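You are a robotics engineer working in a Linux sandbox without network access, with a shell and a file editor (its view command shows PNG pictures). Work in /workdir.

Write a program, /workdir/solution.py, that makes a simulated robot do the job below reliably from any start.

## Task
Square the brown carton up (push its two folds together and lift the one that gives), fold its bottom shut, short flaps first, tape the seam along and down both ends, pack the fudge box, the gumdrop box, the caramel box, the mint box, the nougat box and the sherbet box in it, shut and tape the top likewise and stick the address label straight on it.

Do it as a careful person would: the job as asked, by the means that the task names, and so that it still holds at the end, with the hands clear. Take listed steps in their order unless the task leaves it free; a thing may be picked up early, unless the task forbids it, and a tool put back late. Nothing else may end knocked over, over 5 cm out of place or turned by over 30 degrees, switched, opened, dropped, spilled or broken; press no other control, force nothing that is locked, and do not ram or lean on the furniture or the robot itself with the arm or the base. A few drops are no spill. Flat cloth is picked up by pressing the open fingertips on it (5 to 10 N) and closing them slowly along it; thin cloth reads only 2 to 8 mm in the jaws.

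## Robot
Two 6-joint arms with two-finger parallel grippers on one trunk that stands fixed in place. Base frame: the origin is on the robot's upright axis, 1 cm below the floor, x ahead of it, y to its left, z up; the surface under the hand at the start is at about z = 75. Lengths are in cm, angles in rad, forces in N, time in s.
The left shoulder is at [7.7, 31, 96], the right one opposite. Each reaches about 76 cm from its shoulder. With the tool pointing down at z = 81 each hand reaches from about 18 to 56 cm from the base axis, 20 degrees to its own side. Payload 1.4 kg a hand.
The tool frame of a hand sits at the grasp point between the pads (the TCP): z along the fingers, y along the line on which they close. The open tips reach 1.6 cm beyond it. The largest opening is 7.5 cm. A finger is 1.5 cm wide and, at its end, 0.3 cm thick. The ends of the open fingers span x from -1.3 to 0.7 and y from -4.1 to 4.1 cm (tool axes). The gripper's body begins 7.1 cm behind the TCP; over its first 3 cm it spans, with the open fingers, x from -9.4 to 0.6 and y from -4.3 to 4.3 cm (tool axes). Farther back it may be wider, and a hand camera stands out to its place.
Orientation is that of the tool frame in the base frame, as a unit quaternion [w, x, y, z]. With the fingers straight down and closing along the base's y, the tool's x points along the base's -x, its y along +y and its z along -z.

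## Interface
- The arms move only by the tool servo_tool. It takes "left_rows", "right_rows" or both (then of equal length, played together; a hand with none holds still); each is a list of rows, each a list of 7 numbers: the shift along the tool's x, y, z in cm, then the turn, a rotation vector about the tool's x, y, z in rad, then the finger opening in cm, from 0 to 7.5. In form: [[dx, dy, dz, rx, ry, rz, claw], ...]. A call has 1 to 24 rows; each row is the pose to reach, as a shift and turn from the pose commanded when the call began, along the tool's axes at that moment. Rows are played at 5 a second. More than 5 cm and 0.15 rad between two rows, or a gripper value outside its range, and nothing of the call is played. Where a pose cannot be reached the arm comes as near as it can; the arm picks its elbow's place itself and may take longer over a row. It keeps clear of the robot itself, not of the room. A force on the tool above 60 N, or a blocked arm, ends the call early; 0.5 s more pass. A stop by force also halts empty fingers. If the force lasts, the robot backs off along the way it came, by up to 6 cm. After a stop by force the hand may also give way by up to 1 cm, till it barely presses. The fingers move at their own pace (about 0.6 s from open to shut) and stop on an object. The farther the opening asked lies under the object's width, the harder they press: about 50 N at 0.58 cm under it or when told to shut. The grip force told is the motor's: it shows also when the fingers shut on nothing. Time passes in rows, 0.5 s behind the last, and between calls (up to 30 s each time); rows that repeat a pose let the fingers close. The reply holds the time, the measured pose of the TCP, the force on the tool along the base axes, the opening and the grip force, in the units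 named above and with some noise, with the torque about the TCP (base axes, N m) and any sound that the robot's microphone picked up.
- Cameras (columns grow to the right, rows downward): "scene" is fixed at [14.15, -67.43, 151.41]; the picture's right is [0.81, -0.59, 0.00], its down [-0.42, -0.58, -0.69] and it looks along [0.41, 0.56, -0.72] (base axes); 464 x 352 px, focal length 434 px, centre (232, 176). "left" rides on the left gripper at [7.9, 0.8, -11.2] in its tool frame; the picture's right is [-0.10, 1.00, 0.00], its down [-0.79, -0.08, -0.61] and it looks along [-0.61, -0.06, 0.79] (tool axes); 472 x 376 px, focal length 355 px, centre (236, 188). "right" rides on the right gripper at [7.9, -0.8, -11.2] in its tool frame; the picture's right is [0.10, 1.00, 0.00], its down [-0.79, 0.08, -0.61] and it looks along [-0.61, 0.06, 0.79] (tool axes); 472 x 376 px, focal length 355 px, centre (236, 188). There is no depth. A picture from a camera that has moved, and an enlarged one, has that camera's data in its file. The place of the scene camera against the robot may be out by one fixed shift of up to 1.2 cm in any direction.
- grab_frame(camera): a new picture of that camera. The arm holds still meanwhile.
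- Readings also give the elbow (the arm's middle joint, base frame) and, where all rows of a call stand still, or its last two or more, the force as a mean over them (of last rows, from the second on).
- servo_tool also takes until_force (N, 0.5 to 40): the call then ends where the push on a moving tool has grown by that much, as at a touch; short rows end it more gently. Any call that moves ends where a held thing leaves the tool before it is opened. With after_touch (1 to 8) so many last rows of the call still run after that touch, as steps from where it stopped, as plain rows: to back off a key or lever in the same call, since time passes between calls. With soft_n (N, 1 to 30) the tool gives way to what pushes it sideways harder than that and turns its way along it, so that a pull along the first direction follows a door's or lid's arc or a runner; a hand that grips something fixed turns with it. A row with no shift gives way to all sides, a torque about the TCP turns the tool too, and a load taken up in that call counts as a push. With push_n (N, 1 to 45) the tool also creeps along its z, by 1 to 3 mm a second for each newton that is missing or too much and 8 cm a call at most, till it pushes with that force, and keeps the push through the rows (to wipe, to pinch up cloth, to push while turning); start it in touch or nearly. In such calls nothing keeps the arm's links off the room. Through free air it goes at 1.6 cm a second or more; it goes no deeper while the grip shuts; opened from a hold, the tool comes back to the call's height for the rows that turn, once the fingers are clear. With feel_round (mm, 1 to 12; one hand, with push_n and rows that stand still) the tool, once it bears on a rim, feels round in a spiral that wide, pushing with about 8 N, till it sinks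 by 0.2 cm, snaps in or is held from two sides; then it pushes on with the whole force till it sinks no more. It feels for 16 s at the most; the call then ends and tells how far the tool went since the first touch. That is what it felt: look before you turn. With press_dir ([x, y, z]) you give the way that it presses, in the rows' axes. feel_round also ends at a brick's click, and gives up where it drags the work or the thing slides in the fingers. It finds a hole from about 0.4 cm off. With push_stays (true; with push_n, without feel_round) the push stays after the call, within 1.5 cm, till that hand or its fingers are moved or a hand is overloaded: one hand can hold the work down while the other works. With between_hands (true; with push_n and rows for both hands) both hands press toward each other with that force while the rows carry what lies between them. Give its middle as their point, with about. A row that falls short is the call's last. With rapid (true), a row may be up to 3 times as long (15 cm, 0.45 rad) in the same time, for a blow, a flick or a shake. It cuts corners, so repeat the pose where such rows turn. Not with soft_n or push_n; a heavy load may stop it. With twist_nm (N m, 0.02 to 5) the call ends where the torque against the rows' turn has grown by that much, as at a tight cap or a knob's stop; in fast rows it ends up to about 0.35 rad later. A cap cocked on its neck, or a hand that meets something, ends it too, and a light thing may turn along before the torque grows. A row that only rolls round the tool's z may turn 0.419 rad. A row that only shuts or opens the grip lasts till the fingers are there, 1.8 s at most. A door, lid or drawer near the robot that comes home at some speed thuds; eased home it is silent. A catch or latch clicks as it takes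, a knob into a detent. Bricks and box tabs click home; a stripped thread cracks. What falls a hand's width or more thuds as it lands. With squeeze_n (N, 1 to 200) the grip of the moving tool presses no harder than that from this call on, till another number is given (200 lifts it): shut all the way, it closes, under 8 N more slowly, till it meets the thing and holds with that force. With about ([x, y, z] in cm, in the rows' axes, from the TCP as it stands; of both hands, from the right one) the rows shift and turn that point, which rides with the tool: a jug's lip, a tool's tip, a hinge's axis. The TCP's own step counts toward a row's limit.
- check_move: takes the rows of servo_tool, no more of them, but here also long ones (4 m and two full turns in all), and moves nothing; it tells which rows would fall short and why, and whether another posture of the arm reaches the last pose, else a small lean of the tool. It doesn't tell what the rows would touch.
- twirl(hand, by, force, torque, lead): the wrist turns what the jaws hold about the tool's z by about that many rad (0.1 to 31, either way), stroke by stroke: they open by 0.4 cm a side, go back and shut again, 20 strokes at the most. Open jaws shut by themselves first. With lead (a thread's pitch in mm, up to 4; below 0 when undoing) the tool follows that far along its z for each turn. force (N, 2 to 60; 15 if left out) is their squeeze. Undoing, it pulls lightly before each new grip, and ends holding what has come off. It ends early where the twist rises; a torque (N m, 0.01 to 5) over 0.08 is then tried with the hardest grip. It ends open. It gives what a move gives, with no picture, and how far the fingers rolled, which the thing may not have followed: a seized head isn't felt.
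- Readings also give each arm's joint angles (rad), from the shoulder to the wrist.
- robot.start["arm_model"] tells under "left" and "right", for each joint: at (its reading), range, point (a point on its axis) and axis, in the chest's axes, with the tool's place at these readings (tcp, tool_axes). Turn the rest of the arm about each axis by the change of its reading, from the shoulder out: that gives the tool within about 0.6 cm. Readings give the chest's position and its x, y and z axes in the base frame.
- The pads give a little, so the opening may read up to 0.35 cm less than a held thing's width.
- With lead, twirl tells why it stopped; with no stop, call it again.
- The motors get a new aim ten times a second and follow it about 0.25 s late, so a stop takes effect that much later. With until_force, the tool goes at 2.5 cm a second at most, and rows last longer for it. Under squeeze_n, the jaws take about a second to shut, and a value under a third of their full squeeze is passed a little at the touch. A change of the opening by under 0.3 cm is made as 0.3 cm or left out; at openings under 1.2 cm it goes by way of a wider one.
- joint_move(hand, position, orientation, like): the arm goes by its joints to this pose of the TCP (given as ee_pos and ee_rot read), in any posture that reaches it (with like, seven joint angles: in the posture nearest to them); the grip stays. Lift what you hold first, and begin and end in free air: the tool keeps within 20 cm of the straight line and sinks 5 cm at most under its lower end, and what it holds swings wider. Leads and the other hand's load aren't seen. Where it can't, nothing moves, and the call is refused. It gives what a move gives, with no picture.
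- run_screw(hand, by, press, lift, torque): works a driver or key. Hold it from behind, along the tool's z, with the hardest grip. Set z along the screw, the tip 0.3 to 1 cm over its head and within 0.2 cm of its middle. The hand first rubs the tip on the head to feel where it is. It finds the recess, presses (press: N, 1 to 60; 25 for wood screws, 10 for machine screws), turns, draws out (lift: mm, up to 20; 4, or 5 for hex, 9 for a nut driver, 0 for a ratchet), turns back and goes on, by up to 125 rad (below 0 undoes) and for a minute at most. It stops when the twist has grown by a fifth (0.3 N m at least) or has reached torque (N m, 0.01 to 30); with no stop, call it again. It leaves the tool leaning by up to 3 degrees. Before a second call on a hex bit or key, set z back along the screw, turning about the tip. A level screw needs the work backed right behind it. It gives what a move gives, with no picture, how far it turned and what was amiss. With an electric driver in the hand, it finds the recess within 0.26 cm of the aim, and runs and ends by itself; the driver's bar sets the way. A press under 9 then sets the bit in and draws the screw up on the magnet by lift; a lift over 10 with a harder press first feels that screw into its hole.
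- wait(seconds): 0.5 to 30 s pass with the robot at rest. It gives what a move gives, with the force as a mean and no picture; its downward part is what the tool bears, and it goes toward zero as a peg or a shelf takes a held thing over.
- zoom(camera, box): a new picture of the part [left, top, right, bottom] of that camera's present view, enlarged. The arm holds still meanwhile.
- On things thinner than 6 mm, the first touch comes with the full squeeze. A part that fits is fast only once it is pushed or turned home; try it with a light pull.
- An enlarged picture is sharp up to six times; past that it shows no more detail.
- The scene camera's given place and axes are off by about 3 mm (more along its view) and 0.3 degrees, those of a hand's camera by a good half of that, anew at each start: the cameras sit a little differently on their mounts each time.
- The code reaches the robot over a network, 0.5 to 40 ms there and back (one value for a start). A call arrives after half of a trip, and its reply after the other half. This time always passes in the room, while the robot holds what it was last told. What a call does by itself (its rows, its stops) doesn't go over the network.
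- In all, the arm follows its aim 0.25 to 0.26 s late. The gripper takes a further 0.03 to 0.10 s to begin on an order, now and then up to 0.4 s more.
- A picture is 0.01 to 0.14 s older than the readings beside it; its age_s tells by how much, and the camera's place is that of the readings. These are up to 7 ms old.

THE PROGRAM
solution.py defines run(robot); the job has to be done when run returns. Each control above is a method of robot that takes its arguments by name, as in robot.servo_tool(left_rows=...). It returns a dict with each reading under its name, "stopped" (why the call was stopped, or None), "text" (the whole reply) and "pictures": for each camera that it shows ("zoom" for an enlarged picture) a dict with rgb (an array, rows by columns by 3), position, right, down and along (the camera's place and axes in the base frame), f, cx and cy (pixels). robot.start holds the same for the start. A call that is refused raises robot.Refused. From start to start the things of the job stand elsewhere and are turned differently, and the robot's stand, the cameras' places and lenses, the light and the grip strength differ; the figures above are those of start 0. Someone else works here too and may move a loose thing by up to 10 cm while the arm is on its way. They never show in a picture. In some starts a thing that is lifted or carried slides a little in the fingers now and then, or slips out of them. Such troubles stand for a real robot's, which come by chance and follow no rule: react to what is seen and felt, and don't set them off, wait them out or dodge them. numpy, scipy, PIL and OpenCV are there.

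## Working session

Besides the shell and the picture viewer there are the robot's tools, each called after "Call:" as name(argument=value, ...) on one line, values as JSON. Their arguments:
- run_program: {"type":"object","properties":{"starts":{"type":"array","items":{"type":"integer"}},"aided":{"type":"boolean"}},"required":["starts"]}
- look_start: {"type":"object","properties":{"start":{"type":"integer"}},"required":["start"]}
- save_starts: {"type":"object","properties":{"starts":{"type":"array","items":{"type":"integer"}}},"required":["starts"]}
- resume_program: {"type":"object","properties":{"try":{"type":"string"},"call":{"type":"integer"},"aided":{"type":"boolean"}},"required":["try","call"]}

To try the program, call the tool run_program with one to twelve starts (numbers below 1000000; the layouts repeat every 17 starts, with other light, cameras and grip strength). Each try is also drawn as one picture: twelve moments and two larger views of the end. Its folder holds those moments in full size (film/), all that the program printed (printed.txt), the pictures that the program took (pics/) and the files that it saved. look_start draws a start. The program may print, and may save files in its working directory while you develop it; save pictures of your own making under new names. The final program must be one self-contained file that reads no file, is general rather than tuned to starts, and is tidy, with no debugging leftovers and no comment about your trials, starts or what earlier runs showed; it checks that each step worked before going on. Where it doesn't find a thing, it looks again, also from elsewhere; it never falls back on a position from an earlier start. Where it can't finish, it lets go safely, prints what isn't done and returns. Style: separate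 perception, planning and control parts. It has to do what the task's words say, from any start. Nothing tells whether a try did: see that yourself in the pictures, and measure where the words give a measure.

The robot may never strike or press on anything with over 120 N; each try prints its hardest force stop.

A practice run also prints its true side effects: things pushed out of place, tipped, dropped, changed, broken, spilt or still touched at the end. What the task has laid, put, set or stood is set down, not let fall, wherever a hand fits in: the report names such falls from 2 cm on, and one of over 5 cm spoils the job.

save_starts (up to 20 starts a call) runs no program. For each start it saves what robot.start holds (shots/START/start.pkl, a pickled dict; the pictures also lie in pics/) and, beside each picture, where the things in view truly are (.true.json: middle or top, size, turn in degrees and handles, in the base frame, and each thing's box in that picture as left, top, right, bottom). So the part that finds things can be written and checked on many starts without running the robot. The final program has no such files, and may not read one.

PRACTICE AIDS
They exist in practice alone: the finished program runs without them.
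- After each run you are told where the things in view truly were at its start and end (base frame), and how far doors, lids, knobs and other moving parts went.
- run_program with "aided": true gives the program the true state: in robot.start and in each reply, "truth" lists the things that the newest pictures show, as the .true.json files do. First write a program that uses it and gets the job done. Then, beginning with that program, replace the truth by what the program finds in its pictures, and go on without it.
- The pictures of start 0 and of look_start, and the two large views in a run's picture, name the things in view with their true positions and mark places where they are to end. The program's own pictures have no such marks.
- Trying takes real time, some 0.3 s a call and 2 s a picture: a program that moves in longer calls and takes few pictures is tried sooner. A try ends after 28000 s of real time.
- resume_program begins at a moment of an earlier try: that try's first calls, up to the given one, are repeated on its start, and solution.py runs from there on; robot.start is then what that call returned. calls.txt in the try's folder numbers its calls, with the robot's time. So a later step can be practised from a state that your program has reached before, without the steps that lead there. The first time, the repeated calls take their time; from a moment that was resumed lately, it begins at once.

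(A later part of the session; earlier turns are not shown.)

Call:
run_program(starts=[215,217,214,222,206,171,225,226,227,228,229,232], aided=true)

```text
start 215: the program ran to its end; ended at 2468 s after 1372 calls; force stops 0; side effects: none; picture: runs/126_start215/film.png
truly, at the start (base frame, cm): fudge box middle [28.5, 24.2, 75.8], turned 90.0 degrees; brown carton inside top [25.9, -11.3, 83.1], turned -94.0 degrees; gumdrop box middle [47.1, 22.3, 75.6], turned -13.0 degrees; caramel box middle [51.7, -19.5, 75.7], turned 85.0 degrees; mint box middle [56.7, 6.0, 75.3], turned -159.0 degrees; nougat box middle [55.8, 17.9, 75.6], turned 116.0 degrees; sherbet box middle [56.7, -3.8, 75.6], turned -142.0 degrees; address label middle [45.9, -48.3, 81.7], turned -94.0 degrees; brown carton front top flap middle [39.7, -12.3, 74.4], turned to 0.0 degrees (shut 90.0, open 0.0); brown carton back top flap middle [38.6, -29.2, 75.4], turned to 0.0 degrees (shut 90.0, open 0.0); brown carton left top flap middle [39.6, -8.7, 75.1], turned to 0.0 degrees (shut 90.0, open 0.0); brown carton back wall middle [29.2, -28.6, 75.4], turned to 178.0 degrees (shut 90.0, open 0.0); brown carton left wall middle [30.6, -8.1, 75.1], turned to 2.0 degrees (shut 90.0, open 0.0); brown carton left bottom flap middle [21.6, -7.5, 75.1], turned to 0.0 degrees (shut 90.0, open 0.0); brown carton back bottom flap middle [19.9, -27.9, 75.4], turned to 0.0 degrees (shut 90.0, open 0.0); label feeder middle [48.5, -48.4, 78.0], turned -94.0 degrees
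truly, at the end (base frame, cm): brown carton middle [51.2, -10.9, 79.5], turned -48.0 degrees; address label middle [48.3, -13.9, 84.7], turned 43.0 degrees
truly, parts that move: brown carton front top flap turns from 90 (shut) to 0 (open) degrees: 0 at the start, -19.8 to 90.5 on the way, 89.9 at the end; brown carton back top flap turns from 90 (shut) to 0 (open) degrees: 0 at the start, -18.7 to 90.3 on the way, 90.1 at the end; brown carton left top flap turns from 90 (shut) to 0 (open) degrees: 0 at the start, -33.8 to 161.4 on the way, 96.6 at the end; brown carton back wall turns from 90 (shut) to 0 (open) degrees: 178 at the start, 45 to 178 on the way, 91.2 at the end; brown carton left wall turns from 90 (shut) to 0 (open) degrees: 2 at the start, 2 to 109.1 on the way, 88.8 at the end; brown carton left bottom flap turns from 90 (shut) to 0 (open) degrees: 0 at the start, 0 to 158.5 on the way, 89.7 at the end; brown carton back bottom flap turns from 90 (shut) to 0 (open) degrees: 0 at the start, -24.4 to 90.5 on the way, 90 at the end; brown carton front bottom flap turns from 90 (shut) to 0 (open) degrees: 0 at the start, -4.2 to 90.5 on the way, 90 at the end
691 Trying again: the fudge box has slipped out
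END  T(44.8,-16.7,-47) t0 c89 bt90 ft90 lt97 label [0.1 4.5 5.2] 0.6 [84.7, 84.8] gun (array([0.3, 0. , 0. ]), 1.0)

start 217: the program ran to its end; ended at 2231 s after 1228 calls; force stops 0; side effects: none; picture: runs/126_start217/film.png
truly, at the start (base frame, cm): brown carton middle [40.6, -4.5, 73.3], turned -95.0 degrees; fudge box middle [58.2, 24.9, 74.7], turned 73.0 degrees; brown carton inside top [36.2, -4.1, 81.9], turned -95.0 degrees; gumdrop box middle [30.4, 27.7, 74.4], turned 48.0 degrees; caramel box middle [35.7, 16.3, 74.6], turned -63.0 degrees; mint box middle [46.1, 28.1, 74.2], turned 93.0 degrees; nougat box middle [65.1, 12.2, 74.4], turned 136.0 degrees; sherbet box middle [58.8, -7.6, 74.5], turned -169.0 degrees; address label middle [55.5, -41.4, 80.6], turned -95.0 degrees; brown carton back wall middle [39.2, -21.4, 74.2], turned to 178.0 degrees (shut 90.0, open 0.0); brown carton back bottom flap middle [29.8, -20.6, 74.2], turned to 0.0 degrees (shut 90.0, open 0.0); brown carton right wall middle [38.9, -24.9, 73.6], turned to 2.0 degrees (shut 90.0, open 0.0); brown carton right bottom flap middle [29.9, -24.1, 73.6], turned to -0.0 degrees (shut 90.0, open 0.0); brown carton back top flap middle [48.5, -22.2, 74.2], turned to 0.0 degrees (shut 90.0, open 0.0); brown carton front bottom flap middle [31.3, -3.7, 73.3], turned to 0.0 degrees (shut 90.0, open 0.0); brown carton left wall middle [40.9, -1.0, 74.0], turned to 2.0 degrees (shut 90.0, open 0.0)
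truly, at the end (base frame, cm): brown carton middle [50.8, 1.1, 78.3], turned -36.0 degrees; address label middle [43.9, -8.8, 83.6], turned -126.0 degrees
truly, parts that move: brown carton back wall turns from 90 (shut) to 0 (open) degrees: 178 at the start, 45 to 178 on the way, 91.2 at the end; brown carton back bottom flap turns from 90 (shut) to 0 (open) degrees: 0 at the start, -23.8 to 90.4 on the way, 90 at the end; brown carton right wall turns from 90 (shut) to 0 (open) degrees: 2 at the start, 2 to 135 on the way, 88.8 at the end; brown carton right bottom flap turns from 90 (shut) to 0 (open) degrees: -0 at the start, -0.3 to 154.8 on the way, 89.7 at the end; brown carton back top flap turns from 90 (shut) to 0 (open) degrees: 0 at the start, 0 to 90.3 on the way, 90.3 at the end; brown carton front bottom flap turns from 90 (shut) to 0 (open) degrees: 0 at the start, -3.7 to 90.5 on the way, 90 at the end; brown carton left wall turns from 90 (shut) to 0 (open) degrees: 2 at the start, 2 to 107.6 on the way, 88.8 at the end; brown carton left bottom flap turns from 90 (shut) to 0 (open) degrees: 0 at the start, -0.2 to 162.3 on the way, 89.7 at the end
END  T(45.9,-6.2,-36) t0 c89 bt90 ft90 lt94 rt90 label [ 0.1 -3.4  5.3] 0.0 [83.5, 83.7] gun (array([ 0.2, -0.1,  0. ]), 2.0)

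start 214: the program ran to its end; ended at 2458 s after 1382 calls; force stops 0; side effects: none; picture: runs/126_start214/film.png
truly, at the start (base frame, cm): brown carton middle [49.7, -12.1, 75.1], turned -115.0 degrees; fudge box middle [37.3, 8.0, 76.7], turned 7.0 degrees; brown carton inside top [45.6, -10.2, 83.8], turned -115.0 degrees; gumdrop box middle [36.5, 21.6, 76.4], turned 91.0 degrees; caramel box middle [63.6, 17.1, 76.6], turned -15.0 degrees; mint box middle [58.9, 7.8, 76.1], turned 107.0 degrees; nougat box middle [70.7, -17.5, 76.4], turned -102.0 degrees; sherbet box middle [52.7, 21.5, 76.5], turned -107.0 degrees; address label middle [70.2, -50.8, 82.5], turned -69.0 degrees; brown carton back bottom flap middle [33.9, -23.5, 76.1], turned to 0.0 degrees (shut 90.0, open 0.0); brown carton front bottom flap middle [41.2, -8.1, 75.1], turned to 0.0 degrees (shut 90.0, open 0.0); brown carton left bottom flap middle [43.0, -5.1, 75.8], turned to 0.0 degrees (shut 90.0, open 0.0); brown carton back wall middle [42.4, -27.5, 76.1], turned to 178.0 degrees (shut 90.0, open 0.0); brown carton left wall middle [51.1, -9.0, 75.8], turned to 2.0 degrees (shut 90.0, open 0.0); brown carton back top flap middle [50.9, -31.5, 76.1], turned to 0.0 degrees (shut 90.0, open 0.0); brown carton front top flap middle [58.1, -16.1, 75.1], turned to 0.0 degrees (shut 90.0, open 0.0)
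truly, at the end (base frame, cm): brown carton middle [51.4, -1.1, 80.2], turned -35.0 degrees; address label middle [44.3, -11.6, 85.4], turned 55.0 degrees
truly, parts that move: brown carton back bottom flap turns from 90 (shut) to 0 (open) degrees: 0 at the start, -20.8 to 90.6 on the way, 90 at the end; brown carton front bottom flap turns from 90 (shut) to 0 (open) degrees: 0 at the start, -11 to 90.5 on the way, 90 at the end; brown carton left bottom flap turns from 90 (shut) to 0 (open) degrees: 0 at the start, 0 to 159.7 on the way, 89.7 at the end; brown carton back wall turns from 90 (shut) to 0 (open) degrees: 178 at the start, 45 to 178 on the way, 91.2 at the end; brown carton left wall turns from 90 (shut) to 0 (open) degrees: 2 at the start, 2 to 108.8 on the way, 88.8 at the end; brown carton back top flap turns from 90 (shut) to 0 (open) degrees: 0 at the start, 0 to 90.3 on the way, 90.3 at the end; brown carton front top flap turns from 90 (shut) to 0 (open) degrees: 0 at the start, -17 to 90.3 on the way, 89.6 at the end; brown carton left top flap turns from 90 (shut) to 0 (open) degrees: 0 at the start, -33.9 to 152.7 on the way, 91 at the end
570 Trying again: a move was cut short (stopped in row 13 (right hand): the held thing left the tool; the commanded pose is now the measured one)
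END  T(46.4,-8.0,-35) t0 c89 bt90 ft90 lt91 rt90 label [ 0.1 -4.   5.2] 0.2 [85.4, 85.5] gun (array([0.2, 0.3, 0. ]), 0.0)

start 222: the program ran to its end; ended at 2791 s after 1661 calls; force stops 0; side effects: none; picture: runs/126_start222/film.png
truly, at the start (base frame, cm): brown carton middle [46.5, -4.1, 74.3], turned -95.0 degrees; fudge box middle [42.2, 34.6, 75.9], turned 44.0 degrees; brown carton inside top [42.1, -3.7, 83.0], turned -95.0 degrees; gumdrop box middle [64.3, 24.8, 75.6], turned 28.0 degrees; caramel box middle [53.7, 21.0, 75.8], turned -161.0 degrees; mint box middle [40.2, 19.8, 75.3], turned 95.0 degrees; nougat box middle [65.6, -2.1, 75.6], turned 171.0 degrees; sherbet box middle [74.4, 9.6, 75.7], turned -69.0 degrees; address label middle [61.4, -41.0, 81.7], turned -95.0 degrees; brown carton back bottom flap middle [35.7, -20.2, 75.3], turned to 0.0 degrees (shut 90.0, open 0.0); brown carton front bottom flap middle [37.2, -3.3, 74.3], turned to 0.0 degrees (shut 90.0, open 0.0); brown carton back wall middle [45.0, -21.0, 75.3], turned to 178.0 degrees (shut 90.0, open 0.0); brown carton left bottom flap middle [37.8, 0.2, 75.0], turned to 0.0 degrees (shut 90.0, open 0.0); brown carton left wall middle [46.8, -0.6, 75.0], turned to 2.0 degrees (shut 90.0, open 0.0); brown carton back top flap middle [54.4, -21.8, 75.3], turned to 0.0 degrees (shut 90.0, open 0.0); brown carton front top flap middle [55.8, -4.9, 74.3], turned to 0.0 degrees (shut 90.0, open 0.0)
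truly, at the end (base frame, cm): brown carton middle [50.2, -0.9, 79.4], turned -35.0 degrees; address label middle [43.0, -10.7, 84.7], turned 56.0 degrees
truly, parts that move: brown carton back bottom flap turns from 90 (shut) to 0 (open) degrees: 0 at the start, -18.6 to 90.4 on the way, 90 at the end; brown carton front bottom flap turns from 90 (shut) to 0 (open) degrees: 0 at the start, -3.1 to 90.5 on the way, 90 at the end; brown carton back wall turns from 90 (shut) to 0 (open) degrees: 178 at the start, 45 to 178 on the way, 91.6 at the end; brown carton left bottom flap turns from 90 (shut) to 0 (open) degrees: 0 at the start, -0.2 to 162 on the way, 89.7 at the end; brown carton left wall turns from 90 (shut) to 0 (open) degrees: 2 at the start, 2 to 130.5 on the way, 88.4 at the end; brown carton back top flap turns from 90 (shut) to 0 (open) degrees: 0 at the start, 0 to 90.3 on the way, 90.2 at the end; brown carton front top flap turns from 90 (shut) to 0 (open) degrees: 0 at the start, -24.9 to 90.4 on the way, 90 at the end; brown carton left top flap turns from 90 (shut) to 0 (open) degrees: 0 at the start, -34.2 to 160.6 on the way, 96.2 at the end
586 Trying again: the fingers do not catch the sherbet box
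END  T(46.0,-8.4,-35) t0 c88 bt90 ft90 lt96 label [-0.6 -3.5  5.3] 0.8 [84.6, 84.7] gun (array([0.5, 0.3, 0. ]), -1.0)

start 206: the program ran to its end; ended at 2200 s after 1287 calls; force stops 0; side effects: none; picture: runs/126_start206/film.png
truly, at the start (base frame, cm): brown carton middle [34.9, -5.5, 74.8], turned -104.0 degrees; fudge box middle [19.7, 23.2, 76.3], turned -119.0 degrees; brown carton inside top [30.6, -4.4, 83.5], turned -104.0 degrees; gumdrop box middle [36.8, 18.5, 76.0], turned 158.0 degrees; caramel box middle [48.8, 10.9, 76.2], turned -96.0 degrees; mint box middle [46.9, 25.0, 75.7], turned -162.0 degrees; nougat box middle [25.4, 38.9, 76.0], turned -77.0 degrees; sherbet box middle [44.4, 35.3, 76.1], turned 137.0 degrees; address label middle [54.3, -30.1, 82.1], turned -94.0 degrees; brown carton left wall middle [35.8, -2.1, 75.5], turned to 2.0 degrees (shut 90.0, open 0.0); brown carton front bottom flap middle [25.8, -3.2, 74.8], turned to 0.0 degrees (shut 90.0, open 0.0); brown carton back wall middle [30.8, -21.9, 75.8], turned to 178.0 degrees (shut 90.0, open 0.0); brown carton left bottom flap middle [27.0, 0.1, 75.5], turned to 0.0 degrees (shut 90.0, open 0.0); brown carton back bottom flap middle [21.7, -19.7, 75.8], turned to 0.0 degrees (shut 90.0, open 0.0); brown carton front top flap middle [44.0, -7.8, 74.8], turned to 0.0 degrees (shut 90.0, open 0.0); brown carton left top flap middle [44.5, -4.3, 75.5], turned to 0.0 degrees (shut 90.0, open 0.0)
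truly, at the end (base frame, cm): brown carton middle [48.2, 5.4, 79.8], turned -34.0 degrees; address label middle [46.3, 0.9, 85.1], turned -124.0 degrees
truly, parts that move: brown carton left wall turns from 90 (shut) to 0 (open) degrees: 2 at the start, 2 to 135 on the way, 88.8 at the end; brown carton front bottom flap turns from 90 (shut) to 0 (open) degrees: 0 at the start, -3.3 to 90.5 on the way, 90 at the end; brown carton back wall turns from 90 (shut) to 0 (open) degrees: 178 at the start, 45 to 178 on the way, 91.2 at the end; brown carton left bottom flap turns from 90 (shut) to 0 (open) degrees: 0 at the start, 0 to 163 on the way, 89.7 at the end; brown carton back bottom flap turns from 90 (shut) to 0 (open) degrees: 0 at the start, -24.5 to 90.7 on the way, 90 at the end; brown carton front top flap turns from 90 (shut) to 0 (open) degrees: 0 at the start, -19.4 to 90.3 on the way, 90.1 at the end; brown carton left top flap turns from 90 (shut) to 0 (open) degrees: 0 at the start, -34.5 to 151.5 on the way, 90.6 at the end; brown carton back top flap turns from 90 (shut) to 0 (open) degrees: 0 at the start, -19.5 to 90.3 on the way, 90.1 at the end
END  T(44.2,-1.5,-34) t0 c89 bt90 ft90 lt91 rt90 label [0.7 3.9 5.3] -0.4 [85.1, 85.1] gun (array([0.7, 0.2, 0. ]), 0.0)

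start 171: the program ran to its end; ended at 2790 s after 1694 calls; force stops 0; side effects: none; picture: runs/126_start171/film.png
truly, at the start (base frame, cm): brown carton middle [46.5, -4.1, 74.3], turned -95.0 degrees; fudge box middle [42.2, 34.6, 75.9], turned 44.0 degrees; brown carton inside top [42.1, -3.7, 83.0], turned -95.0 degrees; gumdrop box middle [64.3, 24.8, 75.6], turned 28.0 degrees; caramel box middle [53.7, 21.0, 75.8], turned -161.0 degrees; mint box middle [40.2, 19.8, 75.3], turned 95.0 degrees; nougat box middle [65.6, -2.1, 75.6], turned 171.0 degrees; sherbet box middle [74.4, 9.6, 75.7], turned -69.0 degrees; address label middle [61.4, -41.0, 81.7], turned -95.0 degrees; brown carton front bottom flap middle [37.2, -3.3, 74.3], turned to 0.0 degrees (shut 90.0, open 0.0); brown carton left bottom flap middle [37.8, 0.2, 75.0], turned to 0.0 degrees (shut 90.0, open 0.0); brown carton back bottom flap middle [35.7, -20.2, 75.3], turned to 0.0 degrees (shut 90.0, open 0.0); brown carton left wall middle [46.8, -0.6, 75.0], turned to 2.0 degrees (shut 90.0, open 0.0); brown carton back wall middle [45.0, -21.0, 75.3], turned to 178.0 degrees (shut 90.0, open 0.0); brown carton front top flap middle [55.8, -4.9, 74.3], turned to 0.0 degrees (shut 90.0, open 0.0); brown carton left top flap middle [55.8, -1.4, 75.0], turned to 0.0 degrees (shut 90.0, open 0.0)
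truly, at the end (base frame, cm): brown carton middle [51.4, 0.5, 79.4], turned -35.0 degrees; address label middle [44.3, -10.0, 84.6], turned 57.0 degrees
truly, parts that move: brown carton front bottom flap turns from 90 (shut) to 0 (open) degrees: 0 at the start, -3.2 to 90.5 on the way, 90 at the end; brown carton left bottom flap turns from 90 (shut) to 0 (open) degrees: 0 at the start, -0.5 to 162.9 on the way, 89.7 at the end; brown carton back bottom flap turns from 90 (shut) to 0 (open) degrees: 0 at the start, -20.8 to 90.4 on the way, 90 at the end; brown carton left wall turns from 90 (shut) to 0 (open) degrees: 2 at the start, 2 to 131.1 on the way, 88.3 at the end; brown carton back wall turns from 90 (shut) to 0 (open) degrees: 178 at the start, 45 to 178 on the way, 91.7 at the end; brown carton front top flap turns from 90 (shut) to 0 (open) degrees: 0 at the start, -3.9 to 90.4 on the way, 89.6 at the end; brown carton left top flap turns from 90 (shut) to 0 (open) degrees: 0 at the start, -34.6 to 155.6 on the way, 93.1 at the end; brown carton right bottom flap turns from 90 (shut) to 0 (open) degrees: -0 at the start, -0.1 to 156.1 on the way, 89.7 at the end
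194 Trying again: a finger has come down on the nougat box
277 Trying again: the nougat box has slipped out
297 Trying again: a finger has come down on the nougat box
461 Trying again: the sherbet box has slipped out
789 Trying again: the flap was out of reach
1039 Trying again: the fudge box has slipped out
1072 Trying again: the fudge box has slipped out
1184 Trying again: a move was cut short (stopped in row 2 (left hand): the held thing left the tool; the commanded pose is now the measured one)
END  T(46.8,-6.8,-34) t0 c88 bt90 ft90 lt93 rt90 label [-0.1 -4.   5.2] 1.7 [84.6, 84.7] gun (array([0.3, 0.3, 0. ]), 1.0)

start 225: the program ran to its end; ended at 2395 s after 1357 calls; force stops 0; side effects: none; picture: runs/126_start225/film.png
truly, at the start (base frame, cm): brown carton middle [40.3, -9.7, 74.9], turned -92.0 degrees; fudge box middle [31.1, 8.1, 76.5], turned 19.0 degrees; brown carton inside top [35.8, -9.5, 83.5], turned -92.0 degrees; gumdrop box middle [43.0, 9.1, 76.1], turned -100.0 degrees; caramel box middle [63.5, -10.9, 76.4], turned -90.0 degrees; mint box middle [44.9, 27.9, 75.8], turned -153.0 degrees; nougat box middle [60.0, 2.7, 76.1], turned 16.0 degrees; sherbet box middle [55.2, 23.7, 76.3], turned 161.0 degrees; address label middle [56.9, -45.9, 82.2], turned -92.0 degrees; brown carton left bottom flap middle [31.4, -5.8, 75.6], turned to 0.0 degrees (shut 90.0, open 0.0); brown carton back bottom flap middle [30.2, -26.3, 75.8], turned to 0.0 degrees (shut 90.0, open 0.0); brown carton left wall middle [40.4, -6.2, 75.6], turned to 2.0 degrees (shut 90.0, open 0.0); brown carton front bottom flap middle [30.9, -9.3, 74.9], turned to 0.0 degrees (shut 90.0, open 0.0); brown carton right bottom flap middle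 [30.5, -29.8, 75.2], turned to -0.0 degrees (shut 90.0, open 0.0); brown carton back wall middle [39.6, -26.7, 75.8], turned to 178.0 degrees (shut 90.0, open 0.0); brown carton right wall middle [39.5, -30.2, 75.2], turned to 2.0 degrees (shut 90.0, open 0.0)
truly, at the end (base frame, cm): brown carton middle [48.1, -1.0, 79.9], turned -38.0 degrees; address label middle [41.5, -11.6, 85.2], turned 53.0 degrees
truly, parts that move: brown carton left bottom flap turns from 90 (shut) to 0 (open) degrees: 0 at the start, -1.1 to 157.7 on the way, 89.7 at the end; brown carton back bottom flap turns from 90 (shut) to 0 (open) degrees: 0 at the start, -22 to 90.5 on the way, 90 at the end; brown carton left wall turns from 90 (shut) to 0 (open) degrees: 2 at the start, 2 to 109.4 on the way, 88.7 at the end; brown carton front bottom flap turns from 90 (shut) to 0 (open) degrees: 0 at the start, -3.1 to 90.5 on the way, 90 at the end; brown carton right bottom flap turns from 90 (shut) to 0 (open) degrees: -0 at the start, -0.1 to 160.2 on the way, 89.7 at the end; brown carton back wall turns from 90 (shut) to 0 (open) degrees: 178 at the start, 45 to 178 on the way, 91.3 at the end; brown carton right wall turns from 90 (shut) to 0 (open) degrees: 2 at the start, 2 to 135 on the way, 88.7 at the end; brown carton left top flap turns from 90 (shut) to 0 (open) degrees: 0 at the start, -32.7 to 158.5 on the way, 94.2 at the end
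927 Trying again: a goal is out of the left arm's reach
END  T(43.1,-7.5,-39) t0 c89 bt90 ft90 lt94 rt90 label [ 1.2 -3.7  5.3] 1.3 [85.1, 85.3] gun (array([0.6, 0.1, 0. ]), 2.0)

start 226: the program ran to its end; ended at 2158 s after 1172 calls; force stops 0; side effects: none; picture: runs/126_start226/film.png
truly, at the start (base frame, cm): brown carton middle [40.7, -2.2, 73.2], turned -99.0 degrees; fudge box middle [30.1, 22.2, 74.8], turned -6.0 degrees; brown carton inside top [36.3, -1.5, 81.9], turned -99.0 degrees; gumdrop box middle [50.8, 30.2, 74.5], turned 107.0 degrees; caramel box middle [59.4, 40.2, 74.7], turned -50.0 degrees; mint box middle [41.8, 18.7, 74.2], turned 125.0 degrees; nougat box middle [55.7, 12.1, 74.5], turned -103.0 degrees; sherbet box middle [64.7, 26.7, 74.6], turned -10.0 degrees; address label middle [59.1, -38.4, 80.5], turned -84.0 degrees; brown carton back bottom flap middle [28.7, -17.5, 74.2], turned to 0.0 degrees (shut 90.0, open 0.0); brown carton front bottom flap middle [31.4, -0.7, 73.2], turned to 0.0 degrees (shut 90.0, open 0.0); brown carton back wall middle [37.9, -19.0, 74.2], turned to 178.0 degrees (shut 90.0, open 0.0); brown carton left bottom flap middle [32.4, 2.7, 73.9], turned to 0.0 degrees (shut 90.0, open 0.0); brown carton right bottom flap middle [28.5, -21.0, 73.5], turned to -0.0 degrees (shut 90.0, open 0.0); brown carton left wall middle [41.3, 1.3, 73.9], turned to 2.0 degrees (shut 90.0, open 0.0); brown carton right wall middle [37.4, -22.5, 73.5], turned to 2.0 degrees (shut 90.0, open 0.0)
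truly, at the end (base frame, cm): brown carton middle [51.4, 0.7, 78.3], turned -38.0 degrees; address label middle [43.4, -9.1, 83.5], turned 54.0 degrees
truly, parts that move: brown carton back bottom flap turns from 90 (shut) to 0 (open) degrees: 0 at the start, -23.1 to 90.5 on the way, 90 at the end; brown carton front bottom flap turns from 90 (shut) to 0 (open) degrees: 0 at the start, -5 to 90.4 on the way, 90 at the end; brown carton back wall turns from 90 (shut) to 0 (open) degrees: 178 at the start, 45 to 178 on the way, 89 at the end; brown carton left bottom flap turns from 90 (shut) to 0 (open) degrees: 0 at the start, -1.3 to 159.3 on the way, 89.7 at the end; brown carton right bottom flap turns from 90 (shut) to 0 (open) degrees: -0 at the start, -0.2 to 156.9 on the way, 89.7 at the end; brown carton left wall turns from 90 (shut) to 0 (open) degrees: 2 at the start, 2 to 107.7 on the way, 91 at the end; brown carton right wall turns from 90 (shut) to 0 (open) degrees: 2 at the start, 2 to 135 on the way, 91 at the end; brown carton left top flap turns from 90 (shut) to 0 (open) degrees: 0 at the start, -33.6 to 135.3 on the way, 90 at the end
779 Trying again: the sherbet box has been moved
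END  T(46.0,-5.9,-39) t0 c91 bt90 ft90 lt90 rt90 label [-0.1 -3.9  5.3] 1.9 [83.5, 83.5] gun (array([0. , 0.2, 0. ]), 2.0)

start 227: the program ran to its end; ended at 2218 s after 1234 calls; force stops 0; side effects: none; picture: runs/126_start227/film.png
truly, at the start (base frame, cm): brown carton middle [45.2, -4.4, 74.2], turned -111.0 degrees; fudge box middle [27.3, 17.7, 75.6], turned -115.0 degrees; brown carton inside top [41.0, -2.8, 82.8], turned -111.0 degrees; gumdrop box middle [29.5, 27.8, 75.3], turned -112.0 degrees; caramel box middle [41.0, 22.1, 75.5], turned -98.0 degrees; mint box middle [63.0, 19.7, 75.0], turned -176.0 degrees; nougat box middle [50.8, 17.8, 75.3], turned -84.0 degrees; sherbet box middle [41.2, 35.2, 75.4], turned 2.0 degrees; address label middle [64.1, -36.0, 81.5], turned -113.0 degrees; brown carton back bottom flap middle [30.4, -16.9, 75.1], turned to 0.0 degrees (shut 90.0, open 0.0); brown carton front bottom flap middle [36.4, -1.0, 74.2], turned to 0.0 degrees (shut 90.0, open 0.0); brown carton left bottom flap middle [38.0, 2.1, 74.8], turned to 0.0 degrees (shut 90.0, open 0.0); brown carton back wall middle [39.2, -20.3, 75.1], turned to 178.0 degrees (shut 90.0, open 0.0); brown carton left wall middle [46.4, -1.1, 74.8], turned to 2.0 degrees (shut 90.0, open 0.0); brown carton back top flap middle [47.9, -23.6, 75.1], turned to 0.0 degrees (shut 90.0, open 0.0); brown carton front top flap middle [54.0, -7.7, 74.2], turned to 0.0 degrees (shut 90.0, open 0.0)
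truly, at the end (base frame, cm): brown carton middle [49.9, 0.0, 79.2], turned -42.0 degrees; address label middle [42.2, -9.9, 84.5], turned -131.0 degrees
truly, parts that move: brown carton back bottom flap turns from 90 (shut) to 0 (open) degrees: 0 at the start, -23.3 to 90.6 on the way, 90 at the end; brown carton front bottom flap turns from 90 (shut) to 0 (open) degrees: 0 at the start, -3.6 to 90.4 on the way, 90 at the end; brown carton left bottom flap turns from 90 (shut) to 0 (open) degrees: 0 at the start, 0 to 159.5 on the way, 89.7 at the end; brown carton back wall turns from 90 (shut) to 0 (open) degrees: 178 at the start, 45 to 178 on the way, 91.3 at the end; brown carton left wall turns from 90 (shut) to 0 (open) degrees: 2 at the start, 2 to 108.9 on the way, 88.7 at the end; brown carton back top flap turns from 90 (shut) to 0 (open) degrees: 0 at the start, 0 to 90.3 on the way, 90.3 at the end; brown carton front top flap turns from 90 (shut) to 0 (open) degrees: 0 at the start, -20.6 to 90.3 on the way, 89.6 at the end; brown carton left top flap turns from 90 (shut) to 0 (open) degrees: 0 at the start, -34.2 to 151.7 on the way, 90.6 at the end
END  T(44.9,-6.1,-41) t0 c89 bt90 ft90 lt91 rt90 label [ 0.6 -3.9  5.3] 0.6 [84.4, 84.5] gun (array([0.1, 0.1, 0. ]), 3.0)

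start 228: the program ran to its end; ended at 2461 s after 1381 calls; force stops 0; side effects: none; picture: runs/126_start228/film.png
truly, at the start (base frame, cm): brown carton middle [28.9, -15.3, 74.8], turned -89.0 degrees; fudge box middle [22.8, 5.4, 76.4], turned -159.0 degrees; brown carton inside top [24.5, -15.4, 83.5], turned -89.0 degrees; gumdrop box middle [23.9, 26.9, 76.1], turned 160.0 degrees; caramel box middle [33.2, 12.0, 76.3], turned 81.0 degrees; mint box middle [51.0, -12.5, 75.8], turned 180.0 degrees; nougat box middle [58.4, 13.0, 76.1], turned 2.0 degrees; sherbet box middle [39.7, 26.7, 76.2], turned 22.0 degrees; address label middle [49.4, -45.4, 82.2], turned -94.0 degrees; brown carton front top flap middle [38.3, -15.2, 74.8], turned to 0.0 degrees (shut 90.0, open 0.0); brown carton left top flap middle [37.9, -11.7, 75.5], turned to 0.0 degrees (shut 90.0, open 0.0); brown carton left wall middle [28.9, -11.8, 75.5], turned to 2.0 degrees (shut 90.0, open 0.0); brown carton back top flap middle [38.6, -32.2, 75.8], turned to 0.0 degrees (shut 90.0, open 0.0); brown carton back wall middle [29.2, -32.3, 75.8], turned to 178.0 degrees (shut 90.0, open 0.0); brown carton left bottom flap middle [19.9, -12.0, 75.5], turned to 0.0 degrees (shut 90.0, open 0.0); brown carton back bottom flap middle [19.8, -32.5, 75.8], turned to 0.0 degrees (shut 90.0, open 0.0)
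truly, at the end (base frame, cm): brown carton middle [49.2, -4.0, 79.9], turned -43.0 degrees; address label middle [40.8, -13.1, 85.1], turned 49.0 degrees
truly, parts that move: brown carton front top flap turns from 90 (shut) to 0 (open) degrees: 0 at the start, -19.9 to 90.3 on the way, 89.7 at the end; brown carton left top flap turns from 90 (shut) to 0 (open) degrees: 0 at the start, -34.1 to 150.9 on the way, 90.2 at the end; brown carton left wall turns from 90 (shut) to 0 (open) degrees: 2 at the start, 2 to 107.2 on the way, 88.7 at the end; brown carton back top flap turns from 90 (shut) to 0 (open) degrees: 0 at the start, -1.2 to 90.3 on the way, 90.3 at the end; brown carton back wall turns from 90 (shut) to 0 (open) degrees: 178 at the start, 45 to 178 on the way, 91.3 at the end; brown carton left bottom flap turns from 90 (shut) to 0 (open) degrees: 0 at the start, -0.8 to 161.4 on the way, 89.7 at the end; brown carton back bottom flap turns from 90 (shut) to 0 (open) degrees: 0 at the start, -17.5 to 90.6 on the way, 90 at the end; brown carton right bottom flap turns from 90 (shut) to 0 (open) degrees: -0 at the start, -0.1 to 161.4 on the way, 89.7 at the end
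292 Trying again: a move was cut short (stopped in row 9 (left hand): the held thing left the tool; the commanded pose is now the measured one)
767 Trying again: the gumdrop box does not go down into its place
END  T(43.7,-10.4,-43) t0 c89 bt90 ft90 lt90 label [-0.2 -3.7  5.2] 1.5 [85.1, 85.2] gun (array([0.5, 0.2, 0. ]), -1.0)

start 229: the program ran to its end; ended at 1620 s after 995 calls; force stops 0; side effects: none; picture: runs/126_start229/film.png
truly, at the start (base frame, cm): fudge box middle [23.4, 3.3, 76.7], turned 134.0 degrees; brown carton inside top [33.3, -17.4, 83.7], turned -105.0 degrees; gumdrop box middle [29.7, 22.9, 76.4], turned -74.0 degrees; caramel box middle [46.5, 6.9, 76.6], turned 166.0 degrees; mint box middle [59.2, -0.8, 76.0], turned 99.0 degrees; nougat box middle [60.5, -10.2, 76.4], turned -6.0 degrees; sherbet box middle [32.9, 12.5, 76.5], turned 89.0 degrees; address label middle [58.2, -50.6, 82.4], turned -132.0 degrees; brown carton left wall middle [38.5, -15.1, 75.7], turned to 2.0 degrees (shut 90.0, open 0.0); brown carton front bottom flap middle [28.5, -16.1, 75.0], turned to 0.0 degrees (shut 90.0, open 0.0); brown carton left bottom flap middle [29.8, -12.8, 75.7], turned to 0.0 degrees (shut 90.0, open 0.0); brown carton back wall middle [33.1, -34.9, 76.0], turned to 178.0 degrees (shut 90.0, open 0.0); brown carton back bottom flap middle [24.1, -32.5, 76.0], turned to 0.0 degrees (shut 90.0, open 0.0); brown carton left top flap middle [47.2, -17.5, 75.7], turned to 0.0 degrees (shut 90.0, open 0.0); brown carton front top flap middle [46.6, -21.0, 75.0], turned to 0.0 degrees (shut 90.0, open 0.0); brown carton back top flap middle [42.2, -37.4, 76.0], turned to 0.0 degrees (shut 90.0, open 0.0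)
truly, at the end (base frame, cm): brown carton middle [45.3, -1.0, 88.5], turned -60.0 degrees; fudge box middle [50.2, 33.5, 76.7], turned -86.0 degrees; brown carton inside top [52.8, 3.3, 92.9], turned -60.0 degrees; gumdrop box middle [36.4, 35.2, 76.4], turned -81.0 degrees; caramel box middle [60.0, 24.8, 76.6], turned -96.0 degrees; mint box middle [63.3, 33.8, 76.0], turned 93.0 degrees; nougat box middle [64.1, 14.4, 76.4], turned 75.0 degrees; sherbet box middle [49.7, 24.6, 76.5], turned 83.0 degrees; address label middle [58.2, -50.6, 82.4], turned -132.0 degrees; brown carton left bottom flap middle [48.8, 9.8, 92.6], turned to 97.7 degrees (shut 90.0, open 0.0); brown carton left wall middle [46.8, 13.6, 88.5], turned to 87.7 degrees (shut 90.0, open 0.0); brown carton front bottom flap middle [49.0, 1.2, 93.5], turned to 90.2 degrees (shut 90.0, open 0.0); brown carton back bottom flap middle [56.9, 5.0, 93.5], turned to 90.2 degrees (shut 90.0, open 0.0); brown carton right bottom flap middle [57.0, -3.7, 92.7], turned to 95.7 degrees (shut 90.0, open 0.0); brown carton left top flap middle [46.8, 13.6, 79.5], turned to 0.0 degrees (shut 90.0, open 0.0); brown carton back wall middle [60.6, 7.1, 88.5], turned to 92.3 degrees (shut 90.0, open 0.0)
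truly, parts that move: brown carton left wall turns from 90 (shut) to 0 (open) degrees: 2 at the start, 2 to 109.8 on the way, 87.7 at the end; brown carton front bottom flap turns from 90 (shut) to 0 (open) degrees: 0 at the start, -2.5 to 90.5 on the way, 90.2 at the end; brown carton left bottom flap turns from 90 (shut) to 0 (open) degrees: 0 at the start, -0.1 to 163.7 on the way, 97.7 at the end; brown carton back wall turns from 90 (shut) to 0 (open) degrees: 178 at the start, 45 to 178 on the way, 92.3 at the end; brown carton back bottom flap turns from 90 (shut) to 0 (open) degrees: 0 at the start, -22.5 to 90.5 on the way, 90.2 at the end; brown carton left top flap turns from 90 (shut) to 0 (open) degrees: 0 at the start, 0 to 0 on the way, 0 at the end; brown carton front top flap turns from 90 (shut) to 0 (open) degrees: 0 at the start, 0 to 2.1 on the way, 0.6 at the end; brown carton back top flap turns from 90 (shut) to 0 (open) degrees: 0 at the start, -0.2 to 1.5 on the way, -0.1 at the end
345 Trying again: a finger has come down on the nougat box
365 Trying again: a finger has come down on the nougat box
385 Trying again: a finger has come down on the nougat box
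729 Trying again: the tape gun does not hang as it should
765 Trying again: the tape gun does not hang as it should
FAILED lay the carton on its side 994 Trouble('it did not work in several tries') until:2478 < lay_on_side:3029 < run:3720

start 232: the program ran to its end; ended at 1968 s after 1236 calls; force stops 0; side effects: none; picture: runs/126_start232/film.png
truly, at the start (base frame, cm): brown carton middle [30.4, -11.6, 74.4], turned -94.0 degrees; fudge box middle [28.5, 24.2, 75.8], turned 90.0 degrees; brown carton inside top [25.9, -11.3, 83.1], turned -94.0 degrees; gumdrop box middle [47.1, 22.3, 75.6], turned -13.0 degrees; caramel box middle [51.7, -19.5, 75.7], turned 85.0 degrees; mint box middle [56.7, 6.0, 75.3], turned -159.0 degrees; sherbet box middle [56.7, -3.8, 75.6], turned -142.0 degrees; address label middle [45.9, -48.3, 81.7], turned -94.0 degrees; brown carton back wall middle [29.2, -28.6, 75.4], turned to 178.0 degrees (shut 90.0, open 0.0); brown carton back top flap middle [38.6, -29.2, 75.4], turned to 0.0 degrees (shut 90.0, open 0.0); brown carton back bottom flap middle [19.9, -27.9, 75.4], turned to 0.0 degrees (shut 90.0, open 0.0); brown carton front top flap middle [39.7, -12.3, 74.4], turned to 0.0 degrees (shut 90.0, open 0.0); brown carton left wall middle [30.6, -8.1, 75.1], turned to 2.0 degrees (shut 90.0, open 0.0); brown carton left top flap middle [39.6, -8.7, 75.1], turned to 0.0 degrees (shut 90.0, open 0.0); brown carton front bottom flap middle [21.0, -11.0, 74.4], turned to 0.0 degrees (shut 90.0, open 0.0); brown carton left bottom flap middle [21.6, -7.5, 75.1], turned to 0.0 degrees (shut 90.0, open 0.0)
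truly, at the end (base frame, cm): brown carton middle [46.9, -0.5, 79.5], turned -37.0 degrees; fudge box middle [49.9, -9.5, 76.6], turned 50.0 degrees; gumdrop box middle [40.2, -10.3, 76.1], turned -125.0 degrees; caramel box middle [45.9, -15.0, 76.5], turned 54.0 degrees; mint box middle [43.7, -4.1, 75.8], turned -132.0 degrees; nougat box middle [49.0, -9.5, 79.5], turned 50.0 degrees; sherbet box middle [44.5, -14.6, 79.4], turned -129.0 degrees; address label middle [45.9, -48.3, 81.7], turned -94.0 degrees; brown carton back top flap middle [36.7, -15.2, 88.8], turned to -7.0 degrees (shut 90.0, open 0.0); brown carton right top flap middle [48.7, -12.8, 86.4], turned to 57.7 degrees (shut 90.0, open 0.0); brown carton back wall middle [37.0, -14.8, 79.5], turned to 92.3 degrees (shut 90.0, open 0.0); brown carton left top flap middle [35.7, -2.8, 83.9], turned to 93.4 degrees (shut 90.0, open 0.0); brown carton front top flap middle [46.7, -0.7, 88.8], turned to 4.5 degrees (shut 90.0, open 0.0); brown carton right wall middle [51.7, -14.9, 79.5], turned to 87.7 degrees (shut 90.0, open 0.0); brown carton left wall middle [32.2, -0.3, 79.5], turned to 87.7 degrees (shut 90.0, open 0.0); brown carton back bottom flap middle [39.6, -11.3, 74.4], turned to 90.0 degrees (shut 90.0, open 0.0)
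truly, parts that move: brown carton back wall turns from 90 (shut) to 0 (open) degrees: 178 at the start, 45 to 178 on the way, 92.3 at the end; brown carton back top flap turns from 90 (shut) to 0 (open) degrees: 0 at the start, -19.1 to 3.8 on the way, -7 at the end; brown carton back bottom flap turns from 90 (shut) to 0 (open) degrees: 0 at the start, -23.8 to 90.7 on the way, 90 at the end; brown carton front top flap turns from 90 (shut) to 0 (open) degrees: 0 at the start, -16.6 to 8.4 on the way, 4.5 at the end; brown carton left wall turns from 90 (shut) to 0 (open) degrees: 2 at the start, 2 to 108.1 on the way, 87.7 at the end; brown carton left top flap turns from 90 (shut) to 0 (open) degrees: 0 at the start, -33.5 to 156.7 on the way, 93.4 at the end; brown carton front bottom flap turns from 90 (shut) to 0 (open) degrees: 0 at the start, -4.9 to 90.7 on the way, 90 at the end; brown carton left bottom flap turns from 90 (shut) to 0 (open) degrees: 0 at the start, -0.3 to 162.3 on the way, 89.7 at the end
1028 Trying again: a move was cut short (stopped in row 15 (left hand): the held thing left the tool; the commanded pose is now the measured one)
1070 Trying again: a move was cut short (stopped in row 15 (left hand): the held thing left the tool; the commanded pose is now the measured one)
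1122 Trying again: it did not work in several tries
1174 Trying again: it did not work in several tries
1226 Trying again: it did not work in several tries
FAILED fold the long top flaps 1235 Trouble('it did not work in several tries') until:2478 < shape:2806 < attempt:3202 < attempt:2799 < until:2471
```

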